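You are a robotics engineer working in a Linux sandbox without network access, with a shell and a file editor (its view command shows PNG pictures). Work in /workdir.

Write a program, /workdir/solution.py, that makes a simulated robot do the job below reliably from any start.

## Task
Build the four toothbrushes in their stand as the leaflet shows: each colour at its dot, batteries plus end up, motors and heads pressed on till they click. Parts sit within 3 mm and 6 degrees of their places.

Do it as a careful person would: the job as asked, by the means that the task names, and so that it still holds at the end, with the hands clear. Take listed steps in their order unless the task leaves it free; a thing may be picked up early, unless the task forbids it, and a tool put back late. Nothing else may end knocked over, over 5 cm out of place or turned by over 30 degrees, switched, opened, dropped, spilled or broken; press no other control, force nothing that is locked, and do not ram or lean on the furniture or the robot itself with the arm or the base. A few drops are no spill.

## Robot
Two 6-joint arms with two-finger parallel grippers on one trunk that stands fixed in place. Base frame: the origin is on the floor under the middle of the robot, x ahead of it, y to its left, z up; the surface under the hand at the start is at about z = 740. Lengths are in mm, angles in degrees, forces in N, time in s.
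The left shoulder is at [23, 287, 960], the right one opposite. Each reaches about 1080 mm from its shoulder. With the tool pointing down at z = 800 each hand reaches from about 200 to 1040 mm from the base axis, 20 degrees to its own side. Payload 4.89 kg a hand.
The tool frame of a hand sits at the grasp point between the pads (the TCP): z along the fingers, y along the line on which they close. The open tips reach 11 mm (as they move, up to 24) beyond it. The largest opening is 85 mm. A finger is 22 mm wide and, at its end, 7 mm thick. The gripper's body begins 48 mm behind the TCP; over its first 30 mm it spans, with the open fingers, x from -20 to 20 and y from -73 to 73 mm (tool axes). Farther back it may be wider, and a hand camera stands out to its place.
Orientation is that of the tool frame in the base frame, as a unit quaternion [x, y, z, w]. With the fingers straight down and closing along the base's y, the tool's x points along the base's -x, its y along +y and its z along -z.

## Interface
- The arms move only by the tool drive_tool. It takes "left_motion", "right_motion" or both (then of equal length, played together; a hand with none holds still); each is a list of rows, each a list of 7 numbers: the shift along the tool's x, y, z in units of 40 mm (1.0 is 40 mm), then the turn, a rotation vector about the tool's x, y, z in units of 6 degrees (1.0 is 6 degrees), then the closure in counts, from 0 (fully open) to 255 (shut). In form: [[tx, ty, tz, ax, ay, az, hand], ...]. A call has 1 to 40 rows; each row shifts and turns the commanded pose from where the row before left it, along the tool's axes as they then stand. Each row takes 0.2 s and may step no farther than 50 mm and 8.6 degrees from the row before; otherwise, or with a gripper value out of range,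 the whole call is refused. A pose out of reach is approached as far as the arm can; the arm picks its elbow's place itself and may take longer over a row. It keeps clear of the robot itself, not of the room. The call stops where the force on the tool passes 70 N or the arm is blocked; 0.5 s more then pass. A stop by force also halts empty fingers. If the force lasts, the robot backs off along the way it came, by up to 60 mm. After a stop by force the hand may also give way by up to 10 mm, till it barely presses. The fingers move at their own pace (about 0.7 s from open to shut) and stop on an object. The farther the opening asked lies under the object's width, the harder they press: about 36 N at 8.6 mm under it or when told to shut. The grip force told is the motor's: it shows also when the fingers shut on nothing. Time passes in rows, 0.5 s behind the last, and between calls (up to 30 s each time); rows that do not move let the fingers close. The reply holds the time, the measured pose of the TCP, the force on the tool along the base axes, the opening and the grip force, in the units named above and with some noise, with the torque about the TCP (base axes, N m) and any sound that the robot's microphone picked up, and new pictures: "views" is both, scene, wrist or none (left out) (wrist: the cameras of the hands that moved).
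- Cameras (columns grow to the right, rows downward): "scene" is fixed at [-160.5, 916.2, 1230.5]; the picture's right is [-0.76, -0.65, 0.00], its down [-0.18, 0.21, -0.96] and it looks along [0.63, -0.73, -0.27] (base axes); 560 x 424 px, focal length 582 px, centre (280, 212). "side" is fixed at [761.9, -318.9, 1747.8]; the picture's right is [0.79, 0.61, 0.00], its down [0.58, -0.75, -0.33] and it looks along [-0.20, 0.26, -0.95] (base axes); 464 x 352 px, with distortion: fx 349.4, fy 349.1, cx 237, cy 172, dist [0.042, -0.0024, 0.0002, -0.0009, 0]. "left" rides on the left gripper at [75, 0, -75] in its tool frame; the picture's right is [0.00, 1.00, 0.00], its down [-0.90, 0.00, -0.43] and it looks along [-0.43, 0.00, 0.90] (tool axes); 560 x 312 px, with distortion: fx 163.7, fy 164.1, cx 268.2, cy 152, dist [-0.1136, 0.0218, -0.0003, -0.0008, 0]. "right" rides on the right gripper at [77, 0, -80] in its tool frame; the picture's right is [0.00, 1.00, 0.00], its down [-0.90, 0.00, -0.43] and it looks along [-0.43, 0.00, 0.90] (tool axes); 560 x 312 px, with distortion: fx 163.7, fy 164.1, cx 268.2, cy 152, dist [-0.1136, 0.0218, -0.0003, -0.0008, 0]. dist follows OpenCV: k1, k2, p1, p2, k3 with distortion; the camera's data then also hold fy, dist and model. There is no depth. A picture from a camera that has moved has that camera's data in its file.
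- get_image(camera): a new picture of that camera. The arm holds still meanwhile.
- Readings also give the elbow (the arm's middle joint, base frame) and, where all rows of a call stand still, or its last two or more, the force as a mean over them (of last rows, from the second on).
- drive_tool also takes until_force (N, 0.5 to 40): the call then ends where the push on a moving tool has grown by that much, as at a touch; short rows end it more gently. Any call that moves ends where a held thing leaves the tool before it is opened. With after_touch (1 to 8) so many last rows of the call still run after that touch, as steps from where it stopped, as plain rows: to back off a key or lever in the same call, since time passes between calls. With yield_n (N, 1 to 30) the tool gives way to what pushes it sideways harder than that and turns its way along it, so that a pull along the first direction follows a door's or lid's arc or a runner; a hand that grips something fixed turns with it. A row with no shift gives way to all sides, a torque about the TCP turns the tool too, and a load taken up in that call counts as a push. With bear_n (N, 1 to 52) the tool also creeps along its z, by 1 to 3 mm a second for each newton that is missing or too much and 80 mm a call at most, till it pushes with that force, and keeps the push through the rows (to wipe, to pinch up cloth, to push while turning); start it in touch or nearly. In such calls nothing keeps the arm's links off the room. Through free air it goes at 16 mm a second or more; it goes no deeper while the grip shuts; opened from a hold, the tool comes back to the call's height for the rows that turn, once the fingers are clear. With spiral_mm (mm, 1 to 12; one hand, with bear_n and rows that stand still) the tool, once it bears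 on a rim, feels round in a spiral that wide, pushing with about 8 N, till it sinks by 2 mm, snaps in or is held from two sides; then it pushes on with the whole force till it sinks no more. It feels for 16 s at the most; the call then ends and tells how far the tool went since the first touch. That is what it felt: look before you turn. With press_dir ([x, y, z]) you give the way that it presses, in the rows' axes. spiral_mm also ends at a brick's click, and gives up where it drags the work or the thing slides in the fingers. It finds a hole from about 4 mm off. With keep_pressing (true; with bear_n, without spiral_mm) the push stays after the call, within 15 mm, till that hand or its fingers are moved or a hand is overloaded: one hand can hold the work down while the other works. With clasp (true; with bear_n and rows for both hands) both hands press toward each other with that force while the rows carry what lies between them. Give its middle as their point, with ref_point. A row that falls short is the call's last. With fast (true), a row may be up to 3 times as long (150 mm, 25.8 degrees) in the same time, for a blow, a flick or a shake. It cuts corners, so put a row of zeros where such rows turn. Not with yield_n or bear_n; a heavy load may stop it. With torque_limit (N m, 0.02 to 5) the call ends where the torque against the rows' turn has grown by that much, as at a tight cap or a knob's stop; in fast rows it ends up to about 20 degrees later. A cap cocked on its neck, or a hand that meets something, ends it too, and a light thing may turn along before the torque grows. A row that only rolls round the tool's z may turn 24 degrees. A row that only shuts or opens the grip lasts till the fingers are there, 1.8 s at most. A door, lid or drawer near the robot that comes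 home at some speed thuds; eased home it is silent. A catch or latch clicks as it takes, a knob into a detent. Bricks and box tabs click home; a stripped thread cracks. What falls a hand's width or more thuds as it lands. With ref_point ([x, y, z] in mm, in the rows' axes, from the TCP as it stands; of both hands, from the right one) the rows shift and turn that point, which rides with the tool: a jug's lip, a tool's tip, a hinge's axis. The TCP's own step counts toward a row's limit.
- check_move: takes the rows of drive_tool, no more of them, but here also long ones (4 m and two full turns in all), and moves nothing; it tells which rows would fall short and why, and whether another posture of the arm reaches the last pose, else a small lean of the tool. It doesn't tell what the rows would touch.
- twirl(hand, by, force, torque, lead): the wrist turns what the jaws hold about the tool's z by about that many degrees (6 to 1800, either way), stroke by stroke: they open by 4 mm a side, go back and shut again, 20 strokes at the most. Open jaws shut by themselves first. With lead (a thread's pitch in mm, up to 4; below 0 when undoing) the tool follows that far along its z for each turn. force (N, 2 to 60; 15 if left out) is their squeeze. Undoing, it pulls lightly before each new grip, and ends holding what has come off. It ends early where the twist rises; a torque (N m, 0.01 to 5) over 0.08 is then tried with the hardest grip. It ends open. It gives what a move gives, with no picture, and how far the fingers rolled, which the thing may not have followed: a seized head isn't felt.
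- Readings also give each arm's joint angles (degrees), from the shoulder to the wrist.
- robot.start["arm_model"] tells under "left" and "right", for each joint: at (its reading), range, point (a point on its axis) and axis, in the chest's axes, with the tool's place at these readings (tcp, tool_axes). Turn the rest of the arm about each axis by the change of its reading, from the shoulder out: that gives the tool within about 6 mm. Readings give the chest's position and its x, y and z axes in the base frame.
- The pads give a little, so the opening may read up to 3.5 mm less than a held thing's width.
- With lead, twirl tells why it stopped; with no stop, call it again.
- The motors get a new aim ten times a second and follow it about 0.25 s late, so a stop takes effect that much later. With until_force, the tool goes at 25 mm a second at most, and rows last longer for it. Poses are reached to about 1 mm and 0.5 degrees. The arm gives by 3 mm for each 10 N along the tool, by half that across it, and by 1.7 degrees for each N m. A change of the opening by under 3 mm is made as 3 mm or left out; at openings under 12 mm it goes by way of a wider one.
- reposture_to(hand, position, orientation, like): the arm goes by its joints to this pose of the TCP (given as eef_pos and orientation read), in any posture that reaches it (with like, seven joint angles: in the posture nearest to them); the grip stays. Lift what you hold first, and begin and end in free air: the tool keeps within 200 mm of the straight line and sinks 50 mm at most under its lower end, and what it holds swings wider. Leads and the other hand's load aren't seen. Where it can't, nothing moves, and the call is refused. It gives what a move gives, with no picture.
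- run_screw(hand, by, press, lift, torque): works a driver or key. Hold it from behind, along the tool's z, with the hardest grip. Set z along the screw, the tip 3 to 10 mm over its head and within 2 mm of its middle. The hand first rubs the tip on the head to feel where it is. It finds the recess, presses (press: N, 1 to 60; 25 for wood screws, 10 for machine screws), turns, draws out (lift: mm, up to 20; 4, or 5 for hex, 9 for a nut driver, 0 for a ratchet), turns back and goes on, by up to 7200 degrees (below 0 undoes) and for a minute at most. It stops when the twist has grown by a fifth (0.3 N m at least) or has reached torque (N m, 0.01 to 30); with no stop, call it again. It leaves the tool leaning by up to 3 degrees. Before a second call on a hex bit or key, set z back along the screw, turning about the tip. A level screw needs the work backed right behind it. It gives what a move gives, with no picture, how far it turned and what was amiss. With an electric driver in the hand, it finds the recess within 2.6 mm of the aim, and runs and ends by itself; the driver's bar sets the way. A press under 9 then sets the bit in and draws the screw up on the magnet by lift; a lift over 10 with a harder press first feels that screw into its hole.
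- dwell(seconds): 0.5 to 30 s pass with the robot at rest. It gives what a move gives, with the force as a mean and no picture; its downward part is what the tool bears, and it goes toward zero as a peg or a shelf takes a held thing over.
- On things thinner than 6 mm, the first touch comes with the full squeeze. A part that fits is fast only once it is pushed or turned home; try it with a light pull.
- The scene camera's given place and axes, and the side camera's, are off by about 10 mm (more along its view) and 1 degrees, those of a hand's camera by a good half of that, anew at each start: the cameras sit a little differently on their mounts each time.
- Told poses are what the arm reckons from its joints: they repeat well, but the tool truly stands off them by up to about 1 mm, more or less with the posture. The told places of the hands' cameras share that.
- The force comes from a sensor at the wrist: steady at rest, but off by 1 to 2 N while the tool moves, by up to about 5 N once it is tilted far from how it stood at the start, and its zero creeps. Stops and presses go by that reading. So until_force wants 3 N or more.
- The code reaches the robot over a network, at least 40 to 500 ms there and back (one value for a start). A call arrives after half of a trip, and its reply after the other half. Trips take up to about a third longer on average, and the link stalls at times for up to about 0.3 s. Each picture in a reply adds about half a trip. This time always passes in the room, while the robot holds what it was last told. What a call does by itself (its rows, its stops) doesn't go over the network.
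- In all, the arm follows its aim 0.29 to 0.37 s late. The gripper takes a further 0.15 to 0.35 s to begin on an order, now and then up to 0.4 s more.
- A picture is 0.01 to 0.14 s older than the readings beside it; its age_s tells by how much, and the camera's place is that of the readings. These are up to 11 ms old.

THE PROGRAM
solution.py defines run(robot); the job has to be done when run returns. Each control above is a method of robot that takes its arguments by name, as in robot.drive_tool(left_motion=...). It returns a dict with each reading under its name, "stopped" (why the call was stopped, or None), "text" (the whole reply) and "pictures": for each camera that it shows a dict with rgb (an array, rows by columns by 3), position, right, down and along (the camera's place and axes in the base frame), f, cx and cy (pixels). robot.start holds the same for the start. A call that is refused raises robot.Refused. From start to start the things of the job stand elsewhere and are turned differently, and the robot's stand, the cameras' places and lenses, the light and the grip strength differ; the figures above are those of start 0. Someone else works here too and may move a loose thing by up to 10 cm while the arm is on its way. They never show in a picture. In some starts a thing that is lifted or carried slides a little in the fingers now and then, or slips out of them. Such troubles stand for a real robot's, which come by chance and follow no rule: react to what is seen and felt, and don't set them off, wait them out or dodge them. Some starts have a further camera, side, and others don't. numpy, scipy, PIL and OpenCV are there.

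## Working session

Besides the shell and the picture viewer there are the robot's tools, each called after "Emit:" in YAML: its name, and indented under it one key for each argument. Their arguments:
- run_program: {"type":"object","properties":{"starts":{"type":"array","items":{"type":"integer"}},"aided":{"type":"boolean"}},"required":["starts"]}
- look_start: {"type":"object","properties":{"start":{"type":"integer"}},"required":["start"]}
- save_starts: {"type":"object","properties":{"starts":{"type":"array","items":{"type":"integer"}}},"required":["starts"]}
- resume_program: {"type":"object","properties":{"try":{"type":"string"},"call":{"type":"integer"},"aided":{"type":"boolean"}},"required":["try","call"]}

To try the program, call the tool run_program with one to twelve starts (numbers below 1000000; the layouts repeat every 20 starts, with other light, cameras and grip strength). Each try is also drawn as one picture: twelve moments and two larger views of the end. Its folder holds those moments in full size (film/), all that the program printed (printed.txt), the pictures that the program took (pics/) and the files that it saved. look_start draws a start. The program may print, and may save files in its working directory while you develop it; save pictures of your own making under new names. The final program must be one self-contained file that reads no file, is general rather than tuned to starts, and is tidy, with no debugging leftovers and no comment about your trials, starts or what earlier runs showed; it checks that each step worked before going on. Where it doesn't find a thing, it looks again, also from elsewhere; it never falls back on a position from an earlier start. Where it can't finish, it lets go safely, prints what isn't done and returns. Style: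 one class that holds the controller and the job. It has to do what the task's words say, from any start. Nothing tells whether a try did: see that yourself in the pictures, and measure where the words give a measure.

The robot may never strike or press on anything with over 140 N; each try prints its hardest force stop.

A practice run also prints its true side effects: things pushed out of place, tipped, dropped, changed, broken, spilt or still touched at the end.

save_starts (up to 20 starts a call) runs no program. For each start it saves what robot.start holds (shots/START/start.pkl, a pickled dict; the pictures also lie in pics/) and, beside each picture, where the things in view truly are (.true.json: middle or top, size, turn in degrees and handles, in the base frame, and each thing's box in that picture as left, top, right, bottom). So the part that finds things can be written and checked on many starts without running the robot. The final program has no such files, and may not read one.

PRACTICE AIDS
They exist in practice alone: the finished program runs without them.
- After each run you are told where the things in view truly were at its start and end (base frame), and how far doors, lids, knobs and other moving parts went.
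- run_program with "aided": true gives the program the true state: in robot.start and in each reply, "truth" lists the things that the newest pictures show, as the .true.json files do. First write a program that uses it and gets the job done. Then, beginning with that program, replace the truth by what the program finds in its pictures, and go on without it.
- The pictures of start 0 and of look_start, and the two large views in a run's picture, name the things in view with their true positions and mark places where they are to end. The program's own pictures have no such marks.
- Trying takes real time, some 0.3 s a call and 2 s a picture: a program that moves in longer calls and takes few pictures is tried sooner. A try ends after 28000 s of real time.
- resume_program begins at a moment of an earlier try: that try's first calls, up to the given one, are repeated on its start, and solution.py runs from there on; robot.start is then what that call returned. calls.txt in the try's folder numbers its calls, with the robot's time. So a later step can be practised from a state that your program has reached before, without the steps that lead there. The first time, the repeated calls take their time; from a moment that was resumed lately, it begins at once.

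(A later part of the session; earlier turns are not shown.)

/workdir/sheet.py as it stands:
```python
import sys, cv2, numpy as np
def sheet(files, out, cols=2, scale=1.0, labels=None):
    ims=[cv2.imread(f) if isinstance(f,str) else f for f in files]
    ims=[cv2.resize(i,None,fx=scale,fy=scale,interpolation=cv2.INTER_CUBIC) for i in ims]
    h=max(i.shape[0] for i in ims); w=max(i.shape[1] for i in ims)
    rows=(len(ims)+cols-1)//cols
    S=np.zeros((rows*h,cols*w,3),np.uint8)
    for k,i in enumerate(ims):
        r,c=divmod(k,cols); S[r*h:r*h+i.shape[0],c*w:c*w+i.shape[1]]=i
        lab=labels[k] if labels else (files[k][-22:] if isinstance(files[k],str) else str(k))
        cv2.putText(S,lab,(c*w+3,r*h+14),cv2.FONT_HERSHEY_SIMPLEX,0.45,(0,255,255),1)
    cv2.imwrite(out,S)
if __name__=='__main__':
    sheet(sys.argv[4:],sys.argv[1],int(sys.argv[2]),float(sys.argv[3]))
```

View /workdir/v/a.png

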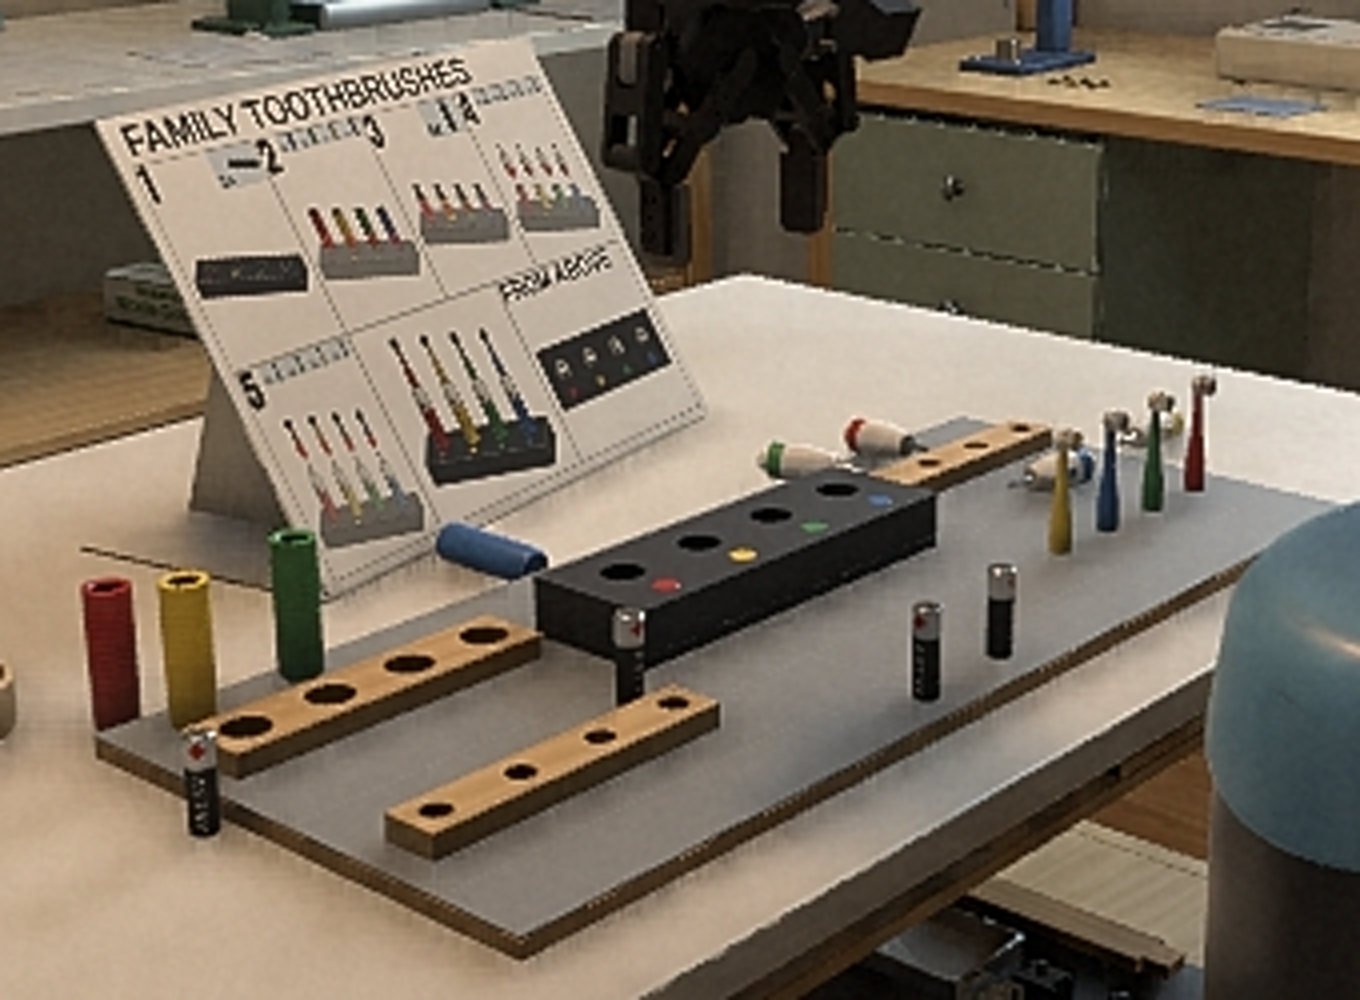

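View /workdir/v/b.png

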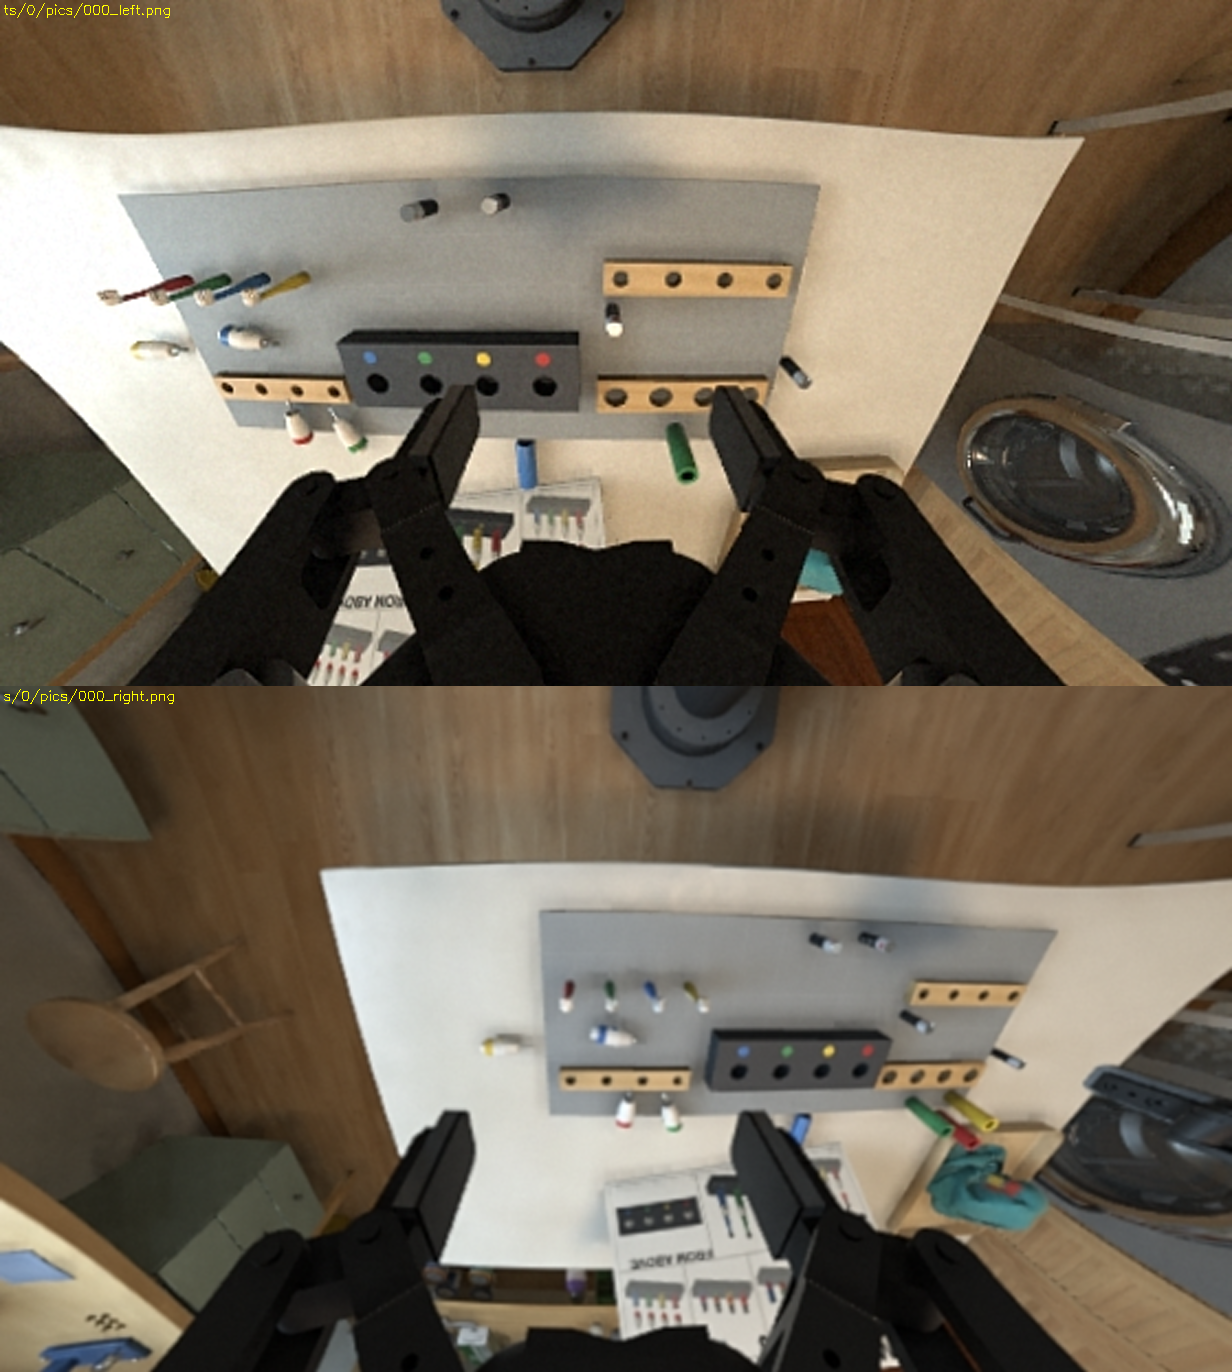

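```bash
cd /workdir; python3 - <<'E'
import json,glob
for s in range(6,20):
    T={}
    for f in glob.glob(f'/workdir/shots/{s}/pics/*.true.json'):
        for t in json.load(open(f))['things']:
            T[(t['name'],tuple(t['centre']))]=t
    print('== start',s)
    hs=[T[k] for k in sorted(T) if k[0]=='brush head']
    print('   heads',[(*map(int,t['centre']),int(t['yaw']),t['tilt']) for t in hs])
    for n in ['motor','barrel','battery']:
        print('  ',n,[(t['name'][0] if n=='motor' else '',*map(int,T[k]['centre']),int(t['yaw']),t['tilt']) for k in sorted(T) if n in k[0] for t in [T[k]]])
E
python3 sheet.py v/a.png 3 1.0 $(for i in 0 1 2 3 4 5 6 7 8 9 10 11; do echo shots/$i/pics/000_left.png; done)
python3 sheet.py v/b.png 3 1.0 $(for i in 0 1 2 3 4 5 6 7 8; do echo shots/$i/pics/000_scene.png; done)
```

```text
== start 6
   heads [(509, -355, 790, -90, 0), (509, -305, 790, -90, 0), (509, -255, 790, -90, 0), (509, -205, 790, -90, 0)]
   motor [('b', 714, -322, 764, 160, 91), ('g', 646, -205, 794, -90, 0), ('r', 707, -239, 764, 113, 91), ('y', 739, -361, 753, -13, 87)]
   barrel [('', 698, 152, 789, 167, 0), ('', 704, 3, 789, 162, 0), ('', 704, 53, 789, 25, 0), ('', 733, 213, 777, 115, 0)]
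   battery [('', 457, -159, 777, 148, 0), ('', 479, 356, 765, 167, 0), ('', 480, 321, 765, 167, 0), ('', 485, 82, 777, 127, 0)]
== start 7
   heads [(609, -305, 790, -90, 0), (609, -255, 790, -90, 0), (609, -205, 790, -90, 0), (609, -155, 790, -90, 0)]
   motor [('b', 672, -269, 764, -121, 91), ('g', 850, -159, 752, 6, 91), ('r', 699, -207, 764, -38, 91), ('y', 764, -389, 752, 178, 91)]
   barrel [('', 707, 279, 789, -18, 0), ('', 798, 163, 789, -115, 0), ('', 836, 227, 777, 26, 0), ('', 868, 288, 752, 92, 91)]
   battery [('', 522, 171, 777, 139, 0), ('', 608, -42, 777, -3, 0), ('', 668, 216, 777, 93, 0), ('', 729, 408, 765, 93, 0)]
== start 8
   heads [(509, -355, 790, -90, 0), (509, -305, 790, -90, 0), (509, -255, 790, -90, 0), (509, -205, 790, -90, 0)]
   motor [('b', 595, -332, 764, -121, 91), ('g', 694, -221, 764, 123, 91), ('r', 553, -270, 764, 171, 91), ('y', 632, -441, 752, -104, 91)]
   barrel [('', 586, 148, 789, -12, 0), ('', 586, 216, 789, 40, 0), ('', 688, -64, 789, 78, 0), ('', 765, 95, 752, 86, 90)]
   battery [('', 392, 170, 747, 90, 90), ('', 447, -73, 777, -11, 0), ('', 454, 131, 777, 173, 0), ('', 608, 373, 765, -27, 0)]
== start 9
   heads [(509, -355, 790, -90, 0), (509, -305, 790, -90, 0), (509, -255, 790, -90, 0), (509, -205, 790, -90, 0)]
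   motor [('b', 612, -298, 764, -16, 91), ('g', 646, -205, 794, -90, 0), ('r', 742, -251, 753, 61, 88), ('y', 697, -409, 753, -158, 87)]
   barrel [('', 693, 226, 789, -41, 0), ('', 704, 159, 789, 7, 0), ('', 734, -88, 777, -7, 0), ('', 745, 154, 777, -104, 0)]
   battery [('', 444, -64, 777, -73, 0), ('', 541, 214, 777, -54, 0), ('', 554, 326, 765, -174, 0), ('', 624, 363, 765, 171, 0)]
== start 10
   heads [(559, -355, 790, -90, 0), (559, -305, 790, -90, 0), (559, -255, 790, -90, 0), (559, -205, 790, -90, 0)]
   motor [('b', 667, -274, 764, 83, 91), ('g', 696, -205, 794, -90, 0), ('r', 738, -239, 764, 56, 91), ('y', 726, -408, 752, -180, 91)]
   barrel [('', 647, 132, 789, 150, 0), ('', 752, 186, 789, 9, 0), ('', 763, 121, 789, -23, 0), ('', 789, 28, 777, 162, 0)]
   battery [('', 476, 63, 777, 52, 0), ('', 563, 80, 777, -133, 0), ('', 574, -55, 777, 177, 0), ('', 590, 146, 777, 107, 0)]
== start 11
   heads [(609, -305, 790, -90, 0), (609, -255, 790, -90, 0), (609, -205, 790, -90, 0), (609, -155, 790, -90, 0)]
   motor [('b', 921, -217, 752, 2, 91), ('g', 804, -144, 764, 114, 91), ('r', 805, -183, 764, 116, 91), ('y', 778, -285, 764, 11, 91)]
   barrel [('', 689, 201, 789, 155, 0), ('', 802, 160, 789, 18, 0), ('', 806, -93, 789, 4, 0), ('', 809, 342, 789, 25, 0)]
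   battery [('', 529, 358, 777, 125, 0), ('', 599, 102, 777, 7, 0), ('', 609, -3, 777, -47, 0), ('', 696, 384, 765, 122, 0)]
== start 12
   heads [(609, -405, 790, -90, 0), (609, -355, 790, -90, 0), (609, -305, 790, -90, 0), (609, -255, 790, -90, 0)]
   motor [('b', 850, -333, 753, -110, 88), ('g', 796, -257, 764, 113, 91), ('r', 683, -338, 764, 11, 91), ('y', 727, -465, 755, -113, 112)]
   barrel [('', 692, 187, 789, 34, 0), ('', 699, 126, 789, -35, 0), ('', 790, 0, 789, 178, 0), ('', 792, 193, 789, -114, 0)]
   battery [('', 561, -136, 777, -24, 0), ('', 566, -38, 777, -151, 0), ('', 603, 289, 765, 128, 0), ('', 786, 275, 765, -63, 0)]
== start 13
   heads [(559, -355, 790, -90, 0), (559, -305, 790, -90, 0), (559, -255, 790, -90, 0), (559, -205, 790, -90, 0)]
   motor [('b', 787, -295, 753, -122, 87), ('g', 790, -198, 753, 68, 87), ('r', 736, -241, 764, 149, 91), ('y', 732, -424, 752, -51, 91)]
   barrel [('', 660, 170, 789, -20, 0), ('', 765, 200, 789, 75, 0), ('', 795, 129, 777, -124, 0), ('', 814, 37, 752, 86, 91)]
   battery [('', 520, -169, 777, -119, 0), ('', 543, -42, 777, 142, 0), ('', 611, 120, 777, -158, 0), ('', 790, 331, 747, 138, 90)]
== start 14
   heads [(509, -205, 790, -90, 0), (509, -155, 790, -90, 0), (509, -105, 790, -90, 0), (509, -55, 790, -90, 0)]
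   motor [('b', 696, -128, 764, 41, 91), ('g', 577, -44, 764, 40, 91), ('r', 703, -76, 764, 7, 91), ('y', 671, -286, 752, 56, 91)]
   barrel [('', 598, 315, 789, 123, 0), ('', 688, 309, 789, -135, 0), ('', 718, 222, 789, 34, 0), ('', 744, 288, 777, 158, 0)]
   battery [('', 508, 26, 777, 140, 0), ('', 515, 246, 777, -148, 0), ('', 515, 520, 765, -49, 0), ('', 646, 478, 765, -166, 0)]
== start 15
   heads [(559, -305, 790, -90, 0), (559, -255, 790, -90, 0), (559, -205, 790, -90, 0), (559, -155, 790, -90, 0)]
   motor [('b', 799, -289, 752, 0, 91), ('g', 618, -144, 764, 74, 91), ('r', 731, -170, 764, 175, 91), ('y', 717, -359, 753, 19, 87)]
   barrel [('', 634, 190, 789, 165, 0), ('', 742, 98, 789, -113, 0), ('', 811, 287, 752, 87, 91), ('', 821, 191, 752, 91, 91)]
   battery [('', 488, 118, 777, -100, 0), ('', 493, 306, 777, 116, 0), ('', 529, 216, 777, 14, 0), ('', 569, -13, 777, 91, 0)]
== start 16
   heads [(659, -405, 790, -90, 0), (659, -355, 790, -90, 0), (659, -305, 790, -90, 0), (659, -255, 790, -90, 0)]
   motor [('b', 762, -370, 766, 139, 85), ('g', 853, -279, 764, -68, 91), ('r', 763, -307, 764, 61, 91), ('y', 850, -471, 752, -79, 91)]
   barrel [('', 846, -18, 789, 113, 0), ('', 856, -98, 789, 37, 0), ('', 861, -199, 789, -105, 0), ('', 885, 148, 778, -12, 0)]
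   battery [('', 544, 174, 747, 90, 90), ('', 592, 81, 777, -26, 0), ('', 642, -116, 777, -67, 0), ('', 724, 172, 777, 163, 0)]
== start 17
   heads [(459, -255, 790, -90, 0), (459, -205, 790, -90, 0), (459, -155, 790, -90, 0), (459, -105, 790, -90, 0)]
   motor [('b', 750, -200, 752, 28, 91), ('g', 540, -103, 764, -23, 91), ('r', 692, -141, 752, -95, 91), ('y', 690, -277, 753, 42, 88)]
   barrel [('', 640, 244, 789, 84, 0), ('', 652, 83, 789, 133, 0), ('', 695, 105, 777, 98, 0), ('', 723, 19, 752, 93, 91)]
   battery [('', 419, 369, 777, 122, 0), ('', 489, 245, 777, -136, 0), ('', 491, -34, 777, -138, 0), ('', 671, 436, 765, -87, 0)]
== start 18
   heads [(559, -305, 790, -90, 0), (559, -255, 790, -90, 0), (559, -205, 790, -90, 0), (559, -155, 790, -90, 0)]
   motor [('b', 765, -280, 764, -30, 91), ('g', 696, -155, 794, -90, 0), ('r', 788, -218, 753, -64, 87), ('y', 715, -455, 752, 59, 91)]
   barrel [('', 656, 196, 789, 17, 0), ('', 737, 216, 789, 106, 0), ('', 750, 283, 789, -91, 0), ('', 790, 143, 777, -173, 0)]
   battery [('', 472, 328, 777, -74, 0), ('', 486, 128, 777, 137, 0), ('', 580, 414, 765, 119, 0), ('', 596, 245, 777, -63, 0)]
== start 19
   heads [(559, -405, 790, -90, 0), (559, -355, 790, -90, 0), (559, -305, 790, -90, 0), (559, -255, 790, -90, 0)]
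   motor [('b', 804, -360, 752, 28, 91), ('g', 626, -262, 764, 0, 91), ('r', 748, -296, 764, 151, 91), ('y', 730, -492, 752, 138, 91)]
   barrel [('', 745, 144, 789, 79, 0), ('', 787, 88, 777, -58, 0), ('', 792, -206, 777, -58, 0), ('', 828, 224, 752, -88, 90)]
   battery [('', 516, 213, 777, 109, 0), ('', 578, -111, 777, 144, 0), ('', 607, 309, 765, -178, 0), ('', 653, 318, 765, 107, 0)]
```

View /workdir/v/a.png

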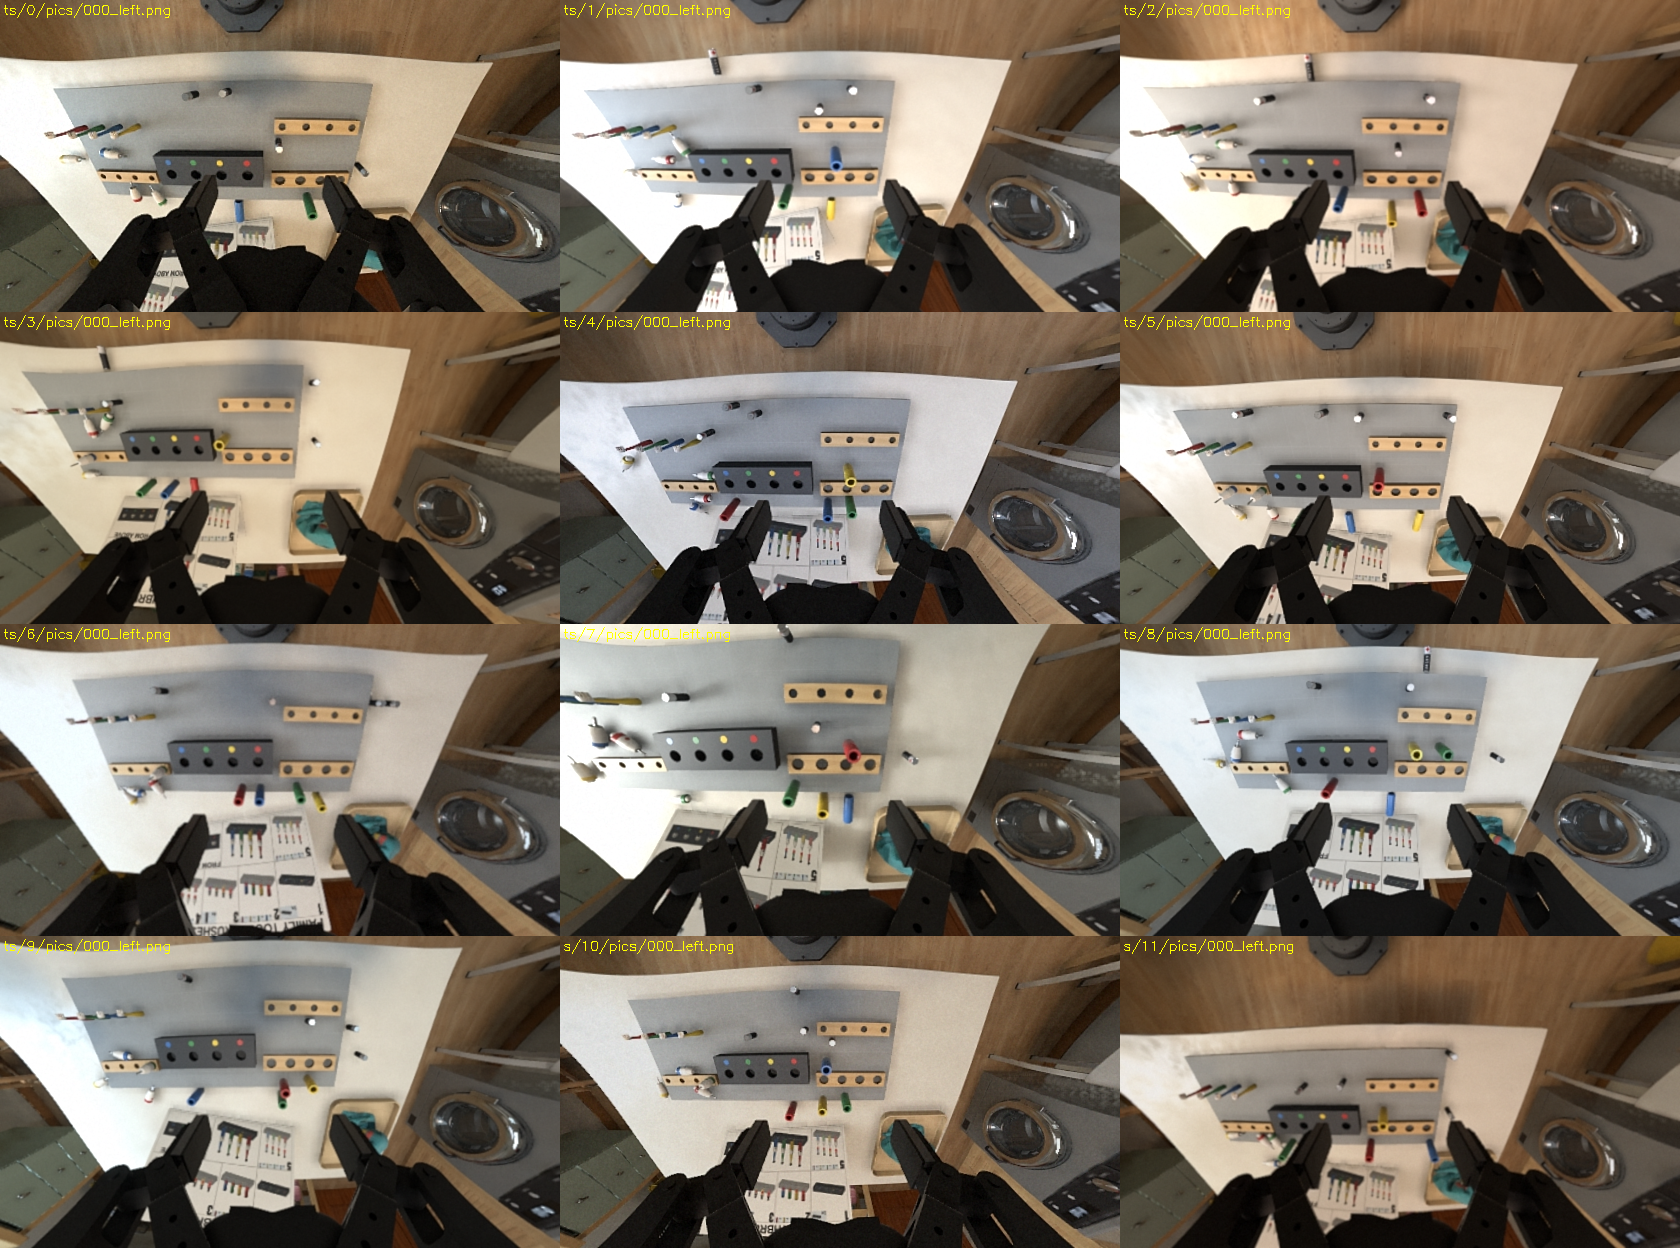

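View /workdir/v/b.png

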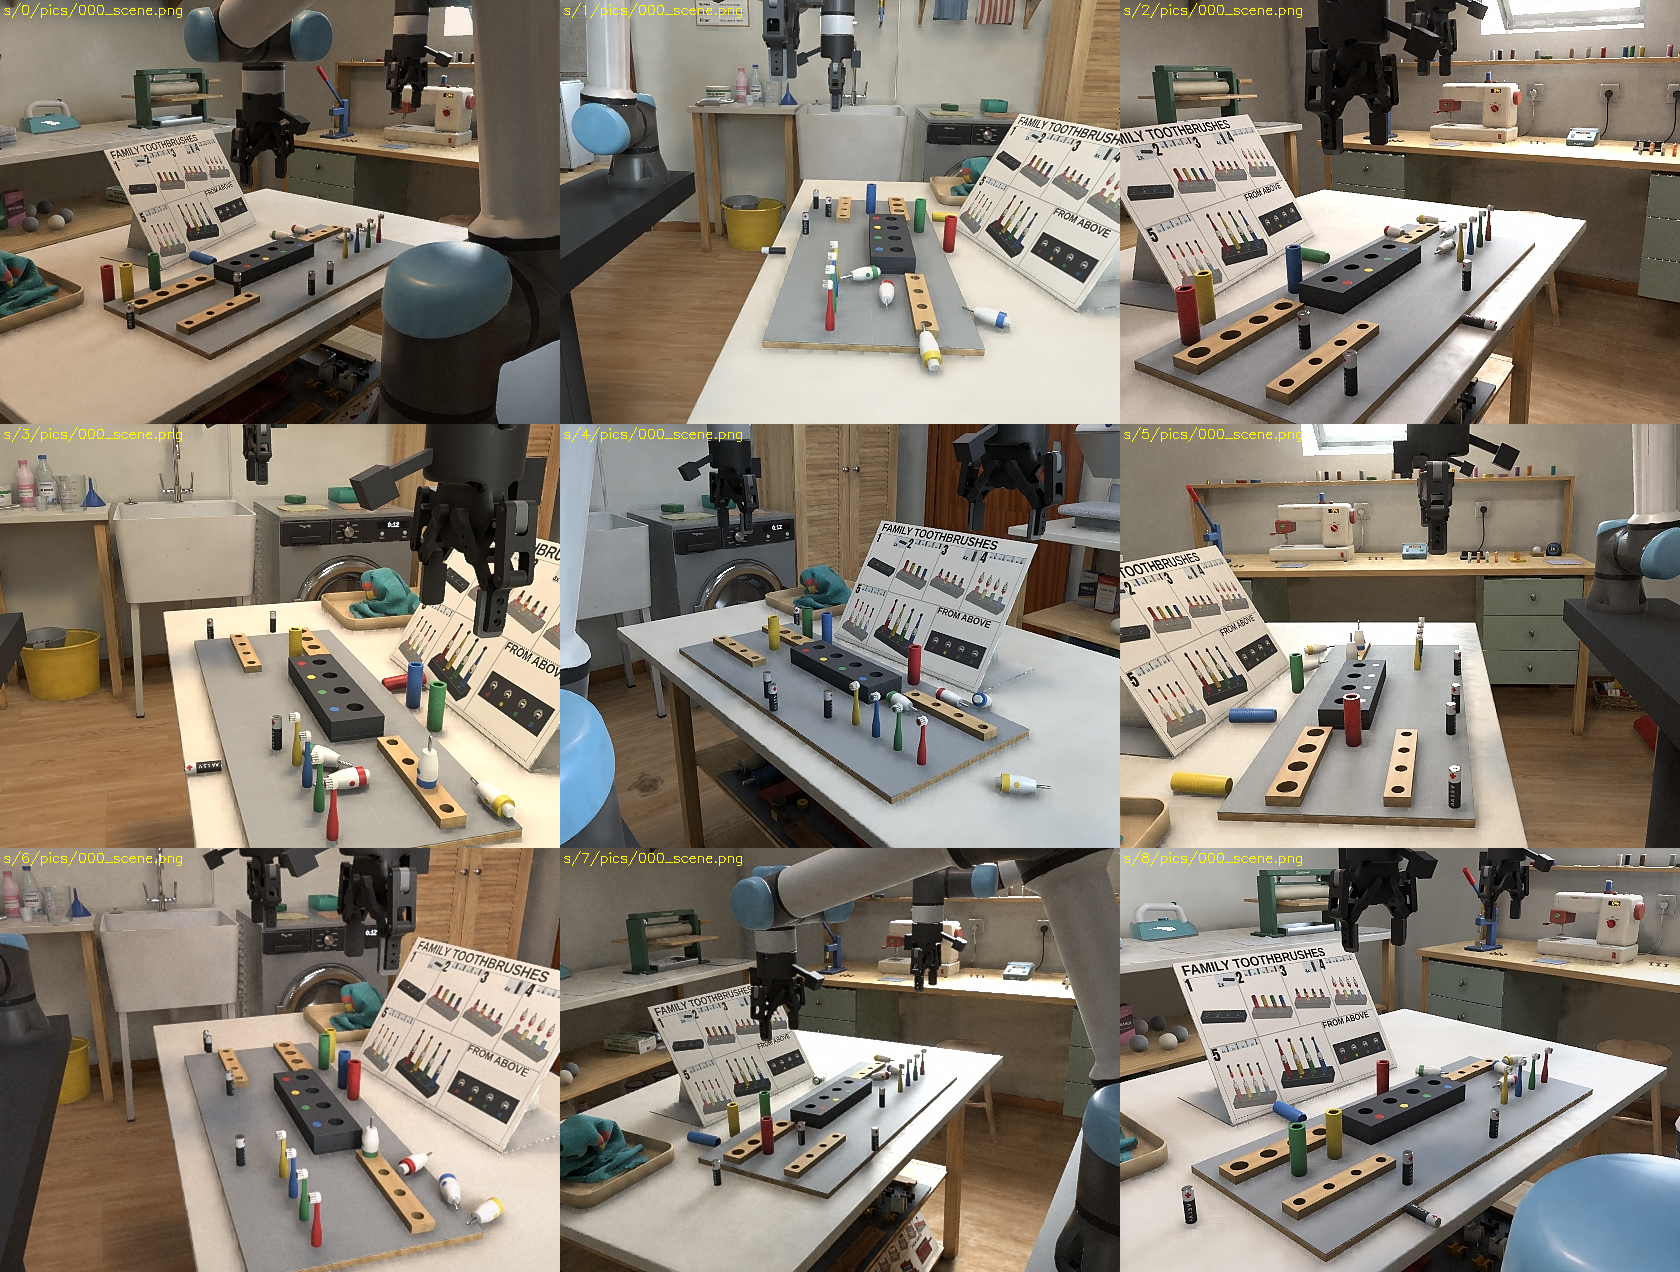

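```bash
cd /workdir; cat > base.py <<'E'
import numpy as np, pickle, time
from scipy.spatial.transform import Rotation as Rot
DOWN=np.diag([-1.,1.,-1.])
def rz(d): return Rot.from_euler('z',d,degrees=True).as_matrix()
def ry(d): return Rot.from_euler('y',d,degrees=True).as_matrix()
def rx(d): return Rot.from_euler('x',d,degrees=True).as_matrix()
def ori(yaw=0,pitch=0,roll=0): return rz(yaw)@DOWN@ry(pitch)@rx(roll)
class B:
    def __init__(s,robot):
        s.r=robot; s.last=dict(robot.start); s.grip={'left':0,'right':0}; s.log=[]
    def upd(s,rep):
        s.last.update(rep); return rep
    def pose(s,h):
        return np.array(s.last[h+'_eef_pos'],float),Rot.from_quat(s.last[h+'_orientation']).as_matrix()
    def rows(s,h,p,R,step=45,ang=8,grip=None,p0=None,R0=None):
        if p0 is None: p0,R0=s.pose(h)
        p=np.array(p,float); R=R0 if R is None else R
        rv=Rot.from_matrix(R0.T@R).as_rotvec()
        n=max(1,int(np.ceil(max(np.linalg.norm(p-p0)/step,np.degrees(np.linalg.norm(rv))/ang))))
        out=[];Rc=R0
        g=s.grip[h] if grip is None else grip
        for i in range(n):
            out.append([*(Rc.T@(p-p0)/n/40),*(np.degrees(rv)/n/6),g]); Rc=Rc@Rot.from_rotvec(rv/n).as_matrix()
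        return [[float(v) for v in r] for r in out]
    def go(s,h,p,R=None,grip=None,step=45,ang=8,still=0,**kw):
        if grip is not None: s.grip[h]=grip
        rows=s.rows(h,p,R,step,ang)+[[0,0,0,0,0,0,s.grip[h]]]*still
        while rows:
            rep=s.upd(s.r.drive_tool(**{h+'_motion':rows[:40]},**kw)); rows=rows[40:]
            if rep['stopped']: print('STOP',rep['stopped']); break
        return rep
    def hand(s,h,g,**kw):
        s.grip[h]=g
        return s.upd(s.r.drive_tool(**{h+'_motion':[[0,0,0,0,0,0,g]]},**kw))
    def shot(s,cam,tag=''):
        rep=s.r.get_image(camera=cam); s.upd({k:v for k,v in rep.items() if k!='pictures'})
        s.log.append(dict(cam=cam,tag=tag,pic=rep['pictures'][cam],state={k:v for k,v in s.last.items() if k not in('pictures','text')}))
        return rep
    def save(s,name='log.pkl'): pickle.dump(s.log,open(name,'wb'))
    def brief(s,h,tag=''):
        L=s.last; print(tag,'t',L['clock'],'pos',L[h+'_eef_pos'],'q',L[h+'_orientation'],'F',L[h+'_wrist_force'],'M',L[h+'_moment'],'w',L[h+'_grip_width'],'gf',L[h+'_grasp_force'],'J',L[h+'_joint angles'],L.get('stopped'))
E
cat > exp1.py <<'E'
def run(robot):
    b=B(robot); t=time.time()
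    print([k for k in dir(robot) if not k.startswith('_')])
    rep=b.go('right',[480,-400,1104]); print(rep['text'], list(rep.keys()))
    rep=b.shot('left'); print(rep['text'], list(rep.keys()))
    b.go('left',[640,10,900],ori()); b.brief('left'); b.shot('left','stand')
    b.go('left',[690,10,840],ori()); b.brief('left'); b.shot('left','stand')
    b.go('left',[740,-10,960],ori()); 
    b.go('left',[820,-10,940],ori(0,-30)); b.brief('left'); b.shot('left','leaflet')
    b.go('left',[850,-10,880],ori(0,-20)); b.brief('left'); b.shot('left','leaflet')
    b.go('left',[850,-80,880],ori(0,-20)); b.brief('left'); b.shot('left','leaflet')
    b.go('left',[850,70,880],ori(0,-20)); b.brief('left'); b.shot('left','leaflet')
    b.go('left',[700,100,1000],ori());
    b.go('left',[760,290,870],ori());b.shot('left','barrels')
    b.go('left',[520,30,850],ori());b.shot('left','batt')
    b.go('left',[520,300,1000],ori())
    b.go('right',[520,-230,860],ori(0,-20));b.shot('right','heads')
    b.go('right',[650,-240,900],ori());
    b.go('right',[680,-240,820],ori());b.shot('right','motors')
    b.go('right',[770,-200,810],ori());b.shot('right','motors')
    b.go('right',[670,-392,800],ori());b.shot('right','motors')
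    b.shot('scene')
    for g in (40,80,120,160,200,240,255,0):
        rep=b.hand('right',g); b.brief('right',g)
    print(rep['text'])
    print(robot.check_move(right_motion=[[0,0,-2,0,0,0,0],[0,0,0,0,15,0,0],[0,0,0,0,0,30,0]]))
    b.save(); print('real',time.time()-t)
E
cat base.py exp1.py > solution.py
```

```text
(no output)
```

Emit:
run_program:
  starts: [0]
  aided: true

```text
start 0: the program ran to its end; ended at 48 s after 40 calls; force stops 0; side effects: none; picture: runs/002_start0/film.png
truly, at the start (base frame, mm): toothbrush barrel middle [793.0, 332.0, 777.0], turned -97.0 degrees; toothbrush battery middle [597.0, 168.0, 777.0], turned 175.0 degrees; toothbrush barrel middle [744.0, 321.0, 789.0], turned -111.0 degrees; toothbrush battery middle [495.0, -2.0, 777.0], turned -163.0 degrees; toothbrush barrel middle [753.0, 249.0, 789.0], turned 158.0 degrees; toothbrush battery middle [664.0, 373.0, 765.0], turned 137.0 degrees; toothbrush barrel middle [811.0, 64.0, 752.0], turned 89.0 degrees; toothbrush battery middle [491.0, 66.0, 777.0], turned 94.0 degrees; red banded motor middle [744.0, -225.0, 766.0], turned -5.0 degrees; brush head middle [559.0, -305.0, 790.0], turned -90.0 degrees; yellow banded motor middle [651.0, -392.0, 752.0], turned 90.0 degrees; brush head middle [559.0, -155.0, 790.0], turned -90.0 degrees; green banded motor middle [754.0, -160.0, 764.0], turned 113.0 degrees; brush head middle [559.0, -255.0, 790.0], turned -90.0 degrees; blue banded motor middle [629.0, -241.0, 764.0], turned -8.0 degrees; brush head middle [559.0, -205.0, 790.0], turned -90.0 degrees
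truly, at the end (base frame, mm): toothbrush barrel middle [793.0, 332.0, 777.0], turned -97.0 degrees; toothbrush battery middle [597.0, 168.0, 777.0], turned 175.0 degrees; toothbrush barrel middle [744.0, 321.0, 789.0], turned -111.0 degrees; toothbrush battery middle [495.0, -2.0, 777.0], turned -163.0 degrees; toothbrush barrel middle [753.0, 249.0, 789.0], turned 158.0 degrees; toothbrush battery middle [664.0, 373.0, 765.0], turned 137.0 degrees; toothbrush barrel middle [811.0, 64.0, 752.0], turned 89.0 degrees; toothbrush battery middle [491.0, 66.0, 777.0], turned 94.0 degrees; red banded motor middle [744.0, -225.0, 766.0], turned -5.0 degrees; brush head middle [559.0, -305.0, 790.0], turned -90.0 degrees; yellow banded motor middle [651.0, -392.0, 752.0], turned 90.0 degrees; brush head middle [559.0, -155.0, 790.0], turned -90.0 degrees; green banded motor middle [754.0, -160.0, 764.0], turned 113.0 degrees; brush head middle [559.0, -255.0, 790.0], turned -90.0 degrees; blue banded motor middle [629.0, -241.0, 764.0], turned -8.0 degrees; brush head middle [559.0, -205.0, 790.0], turned -90.0 degrees
d (1 is at the shoulder); short by 1.0 mm and 12.0 degrees; no clear posture reaches the last pose from here)', 'truth': [{'name': 'toothbrush barrel', 'centre': [793.0, 332.0, 777.0], 'size': [24.0, 24.0, 75.0], 'yaw': -97.0, 'tilt': 0, 'foot_top_z': [740.0, 815.0]}, {'name': 'toothbrush battery', 'centre': [597.0, 168.0, 777.0], 'size': [14.0, 14.0, 50.0], 'yaw': 175.0, 'tilt': 0, 'foot_top_z': [752.0, 802.0]}, {'name': 'toothbrush barrel', 'centre': [744.0, 321.0, 789.0], 'size': [24.0, 24.0, 75.0], 'yaw': -111.0, 'tilt': 0, 'foot_top_z': [752.0, 827.0]}, {'name': 'toothbrush battery', 'centre': [495.0, -2.0, 777.0], 'size': [14.0, 14.0, 50.0], 'yaw': -163.0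, 'tilt': 0, 'foot_top_z': [752.0, 802.0]}, {'name': 'toothbrush barrel', 'centre': [753.0, 249.0, 789.0], 'size': [24.0, 24.0, 75.0], 'yaw': 158.0, 'tilt': 0, 'foot_top_z': [752.0, 827.0]}, {'name': 'toothbrush battery', 'centre': [664.0, 373.0, 765.0], 'size': [14.0, 14.0, 50.0], 'yaw': 137.0, 'tilt': 0, 'foot_top_z': [740.0, 790.0]}, {'name': 'toothbrush barrel', 'centre': [811.0, 64.0, 752.0], 'size': [24.0, 24.0, 75.0], 'yaw': 89.0, 'tilt': 91, 'foot_top_z': [739.0, 764.0]}, {'name': 'toothbrush battery', 'centre': [491.0, 66.0, 777.0], 'size': [14.0, 14.0, 50.0], 'yaw': 94.0, 'tilt': 0, 'foot_top_z': [752.0, 802.0]}, {'name': 'red banded motor', 'centre': [744.0, -225.0, 766.0], 'size': [24.0, 24.0, 73.0], 'yaw': -5.0, 'tilt': 86, 'foot_top_z': [751.0, 780.0]}, {'name': 'brush head', 'centre': [559.0, -305.0, 790.0], 'size': [13.0, 17.0, 76.0], 'yaw': -90.0, 'tilt': 0, 'foot_top_z': [752.0, 827.0]}, {'name': 'yellow banded motor', 'centre': [651.0, -392.0, 752.0], 'size': [24.0, 24.0, 73.0], 'yaw': 90.0, 'tilt': 91, 'foot_top_z': [739.0, 764.0]}, {'name': 'brush head', 'centre': [559.0, -155.0, 790.0], 'size': [13.0, 17.0, 76.0], 'yaw': -90.0, 'tilt': 0, 'foot_top_z': [752.0, 827.0]}, {'name': 'green banded motor', 'centre': [754.0, -160.0, 764.0], 'size': [24.0, 24.0, 73.0], 'yaw': 113.0, 'tilt': 91, 'foot_top_z': [750.0, 778.0]}, {'name': 'brush head', 'centre': [559.0, -255.0, 790.0], 'size': [13.0, 17.0, 76.0], 'yaw': -90.0, 'tilt': 0, 'foot_top_z': [752.0, 827.0]}, {'name': 'blue banded motor', 'centre': [629.0, -241.0, 764.0], 'size': [24.0, 24.0, 73.0], 'yaw': -8.0, 'tilt': 91, 'foot_top_z': [750.0, 778.0]}, {'name': 'brush head', 'centre': [559.0, -205.0, 790.0], 'size': [13.0, 17.0, 76.0], 'yaw': -90.0, 'tilt': 0, 'foot_top_z': [752.0, 827.0]}], 'pictures':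 {}}
real 51.105530738830566
```

```bash
cd /workdir; ls runs/002_start0 runs/002_start0/pics | head -60; cut -c1-700 runs/002_start0/printed.txt | grep -v "^left_\|^right_\|^chest"; head -5 runs/002_start0/calls.txt | cut -c1-300
```

```text
runs/002_start0:
calls.txt
film
film.png
log.pkl
pics
printed.txt
solution.py

runs/002_start0/pics:
000_left.json
000_left.png
000_right.json
000_right.png
000_scene.json
000_scene.png
000_side.json
000_side.png
002_left.json
002_left.png
004_left.json
004_left.png
007_left.json
007_left.png
010_left.json
010_left.png
013_left.json
013_left.png
015_left.json
015_left.png
017_left.json
017_left.png
021_left.json
021_left.png
024_left.json
024_left.png
027_right.json
027_right.png
031_right.json
031_right.png
033_right.json
033_right.png
036_right.json
036_right.png
037_scene.json
037_scene.png
['Refused', 'start']
clock: 1.3
right joints allow a turn about the tool's z of: [190.0, -160.0]
taken ['stopped', 'text', 'taken', 'truth', 'pictures']
 t 3.5 pos [640.1, 9.8, 900.2] q [0.0, 1.0, 0.002, -0.001] F [-0.4, 0.1, -0.2] M [-0.03, -0.05, -0.01] w 85.3 gf 0.1 J [24.4, 35.0, 0.0, 80.1, 114.8, 90.1, 24.4] None
 t 5.1 pos [691.0, 10.4, 840.0] q [0.0, 1.0, -0.002, 0.001] F [-0.9, 0.1, 0.2] M [-0.03, -0.12, 0.0] w 85.3 gf 0.0 J [22.7, 43.8, 0.0, 74.4, 118.4, 89.8, 22.7] None
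 t 8.6 pos [820.6, -9.7, 940.5] q [0.0, 0.966, 0.0, 0.257] F [-0.7, 0.0, -0.1] M [0.02, -0.04, 0.0] w 85.3 gf 0.0 J [23.9, 46.5, 0.0, 65.8, 139.9, 101.6, 21.0] None
 t 10.3 pos [850.1, -10.3, 878.8] q [-0.002, 0.985, -0.001, 0.175] F [-0.1, 0.0, -0.3] M [0.03, 0.02, 0.03] w 85.3 gf 0.0 J [22.0, 55.6, 0.0, 53.2, 127.6, 97.4, 20.9] None
 t 12.0 pos [849.6, -80.5, 880.1] q [0.002, 0.985, 0.0, 0.174] F [0.3, 0.6, 0.0] M [-0.06, 0.07, -0.04] w 85.3 gf 0.0 J [26.4, 62.4, 0.0, 39.3, 119.8, 98.8, 24.8] None
 t 14.2 pos [850.2, 70.9, 880.8] q [0.002, 0.985, 0.0, 0.174] F [-0.3, -0.3, -0.4] M [0.08, -0.04, 0.03] w 85.3 gf 0.0 J [16.5, 49.8, 0.0, 64.1, 133.2, 95.5, 15.3] None
40 t 37.5 pos [670.1, -391.8, 799.5] q [-0.001, 1.0, 0.001, -0.001] F [0.9, 1.2, -0.5] M [-0.17, 0.13, 0.0] w 72.5 gf 0.0 J [-10.1, 31.5, 0.0, 104.1, 135.5, 89.9, -10.1] None
80 t 39.0 pos [670.0, -391.8, 799.5] q [-0.001, 1.0, 0.001, -0.001] F [0.7, 1.4, -1.0] M [-0.19, 0.1, -0.01] w 58.3 gf 0.1 J [-10.1, 31.5, 0.0, 104.1, 135.5, 89.9, -10.1] None
120 t 40.4 pos [670.0, -391.8, 799.6] q [-0.001, 1.0, 0.001, -0.001] F [0.4, 1.6, -1.0] M [-0.21, 0.06, 0.0] w 45.2 gf 0.0 J [-10.1, 31.5, 0.0, 104.1, 135.5, 89.9, -10.1] None
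160 t 41.8 pos [670.0, -391.8, 799.5] q [-0.001, 1.0, 0.001, -0.001] F [0.6, 1.4, -0.7] M [-0.2, 0.1, 0.0] w 31.3 gf 0.1 J [-10.1, 31.5, 0.0, 104.1, 135.5, 89.9, -10.1] None
200 t 43.3 pos [670.0, -391.8, 799.5] q [-0.001, 1.0, 0.001, -0.001] F [0.7, 1.5, -1.1] M [-0.21, 0.1, -0.01] w 18.3 gf 0.1 J [-10.1, 31.5, 0.0, 104.1, 135.5, 89.9, -10.1] None
240 t 44.7 pos [670.0, -391.8, 799.5] q [-0.001, 1.0, 0.001, -0.001] F [0.3, 1.4, -1.0] M [-0.21, 0.04, -0.01] w 4.9 gf 0.1 J [-10.1, 31.5, 0.0, 104.1, 135.5, 89.9, -10.1] None
255 t 45.9 pos [670.0, -391.8, 799.6] q [-0.001, 1.0, 0.001, -0.001] F [0.4, 1.6, -1.0] M [-0.23, 0.05, -0.01] w 0.0 gf 28.8 J [-10.1, 31.5, 0.0, 104.1, 135.5, 89.9, -10.1] None
0 t 48.0 pos [670.0, -391.8, 799.6] q [-0.001, 1.0, 0.001, -0.001] F [0.7, 1.4, -1.1] M [-0.2, 0.1, 0.0] w 85.3 gf 0.0 J [-10.1, 31.5, 0.0, 104.1, 135.5, 89.9, -10.1] None
clock: 48.0
right joints allow a turn about the tool's z of: [180.0, -160.0]
{'stopped': None, 'text': 'right hand would fall short: row 2, 3 (row 2: joint 3 at its end (1 is at the shoulder); short by 1.0 mm and 12.0 degrees; no clear posture reaches the last pose from here)', 'right hand would fall short': 'row 2, 3 (row 2: joint 3 at its end (1 is at the shoulder); short by 1.0 mm and 12.0 degrees; no clear posture reaches the last pose from here)', 'truth': [{'name': 'toothbrush barrel', 'centre': [793.0, 332.0, 777.0], 'size': [24.0, 24.0, 75.0], 'yaw': -97.0, 'tilt': 0, 'foot_top_z': [740.0, 815.0]}, {'name': 'toothbrush battery', 'centre': [597.0, 168.0, 777.0], 'size': [14.0, 14.0, 50.0], 'yaw': 175.0, 'tilt': 0, 'foot_top_z': [752.0, 802.0]}, {'name': 'tooth
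real 51.105530738830566
1 1.3 s drive_tool
2 1.6 s get_image
3 3.5 s drive_tool
4 3.7 s get_image
5 5.1 s drive_tool
```

```bash
cd /workdir; P=runs/002_start0/pics; python3 - <<'E'
import cv2,numpy as np
from sheet import sheet
P='runs/002_start0/pics/'
ims=[cv2.rotate(cv2.imread(P+f'{n}_left.png'),cv2.ROTATE_180)[:,100:480] for n in ['010','013','015','017']]
sheet(ims,'v/a.png',2,2.3)
sheet([P+'004_left.png',P+'007_left.png',P+'021_left.png',P+'024_left.png',P+'027_right.png',P+'031_right.png',P+'033_right.png',P+'036_right.png'],'v/b.png',2,1.6)
E
```

```text
(no output)
```

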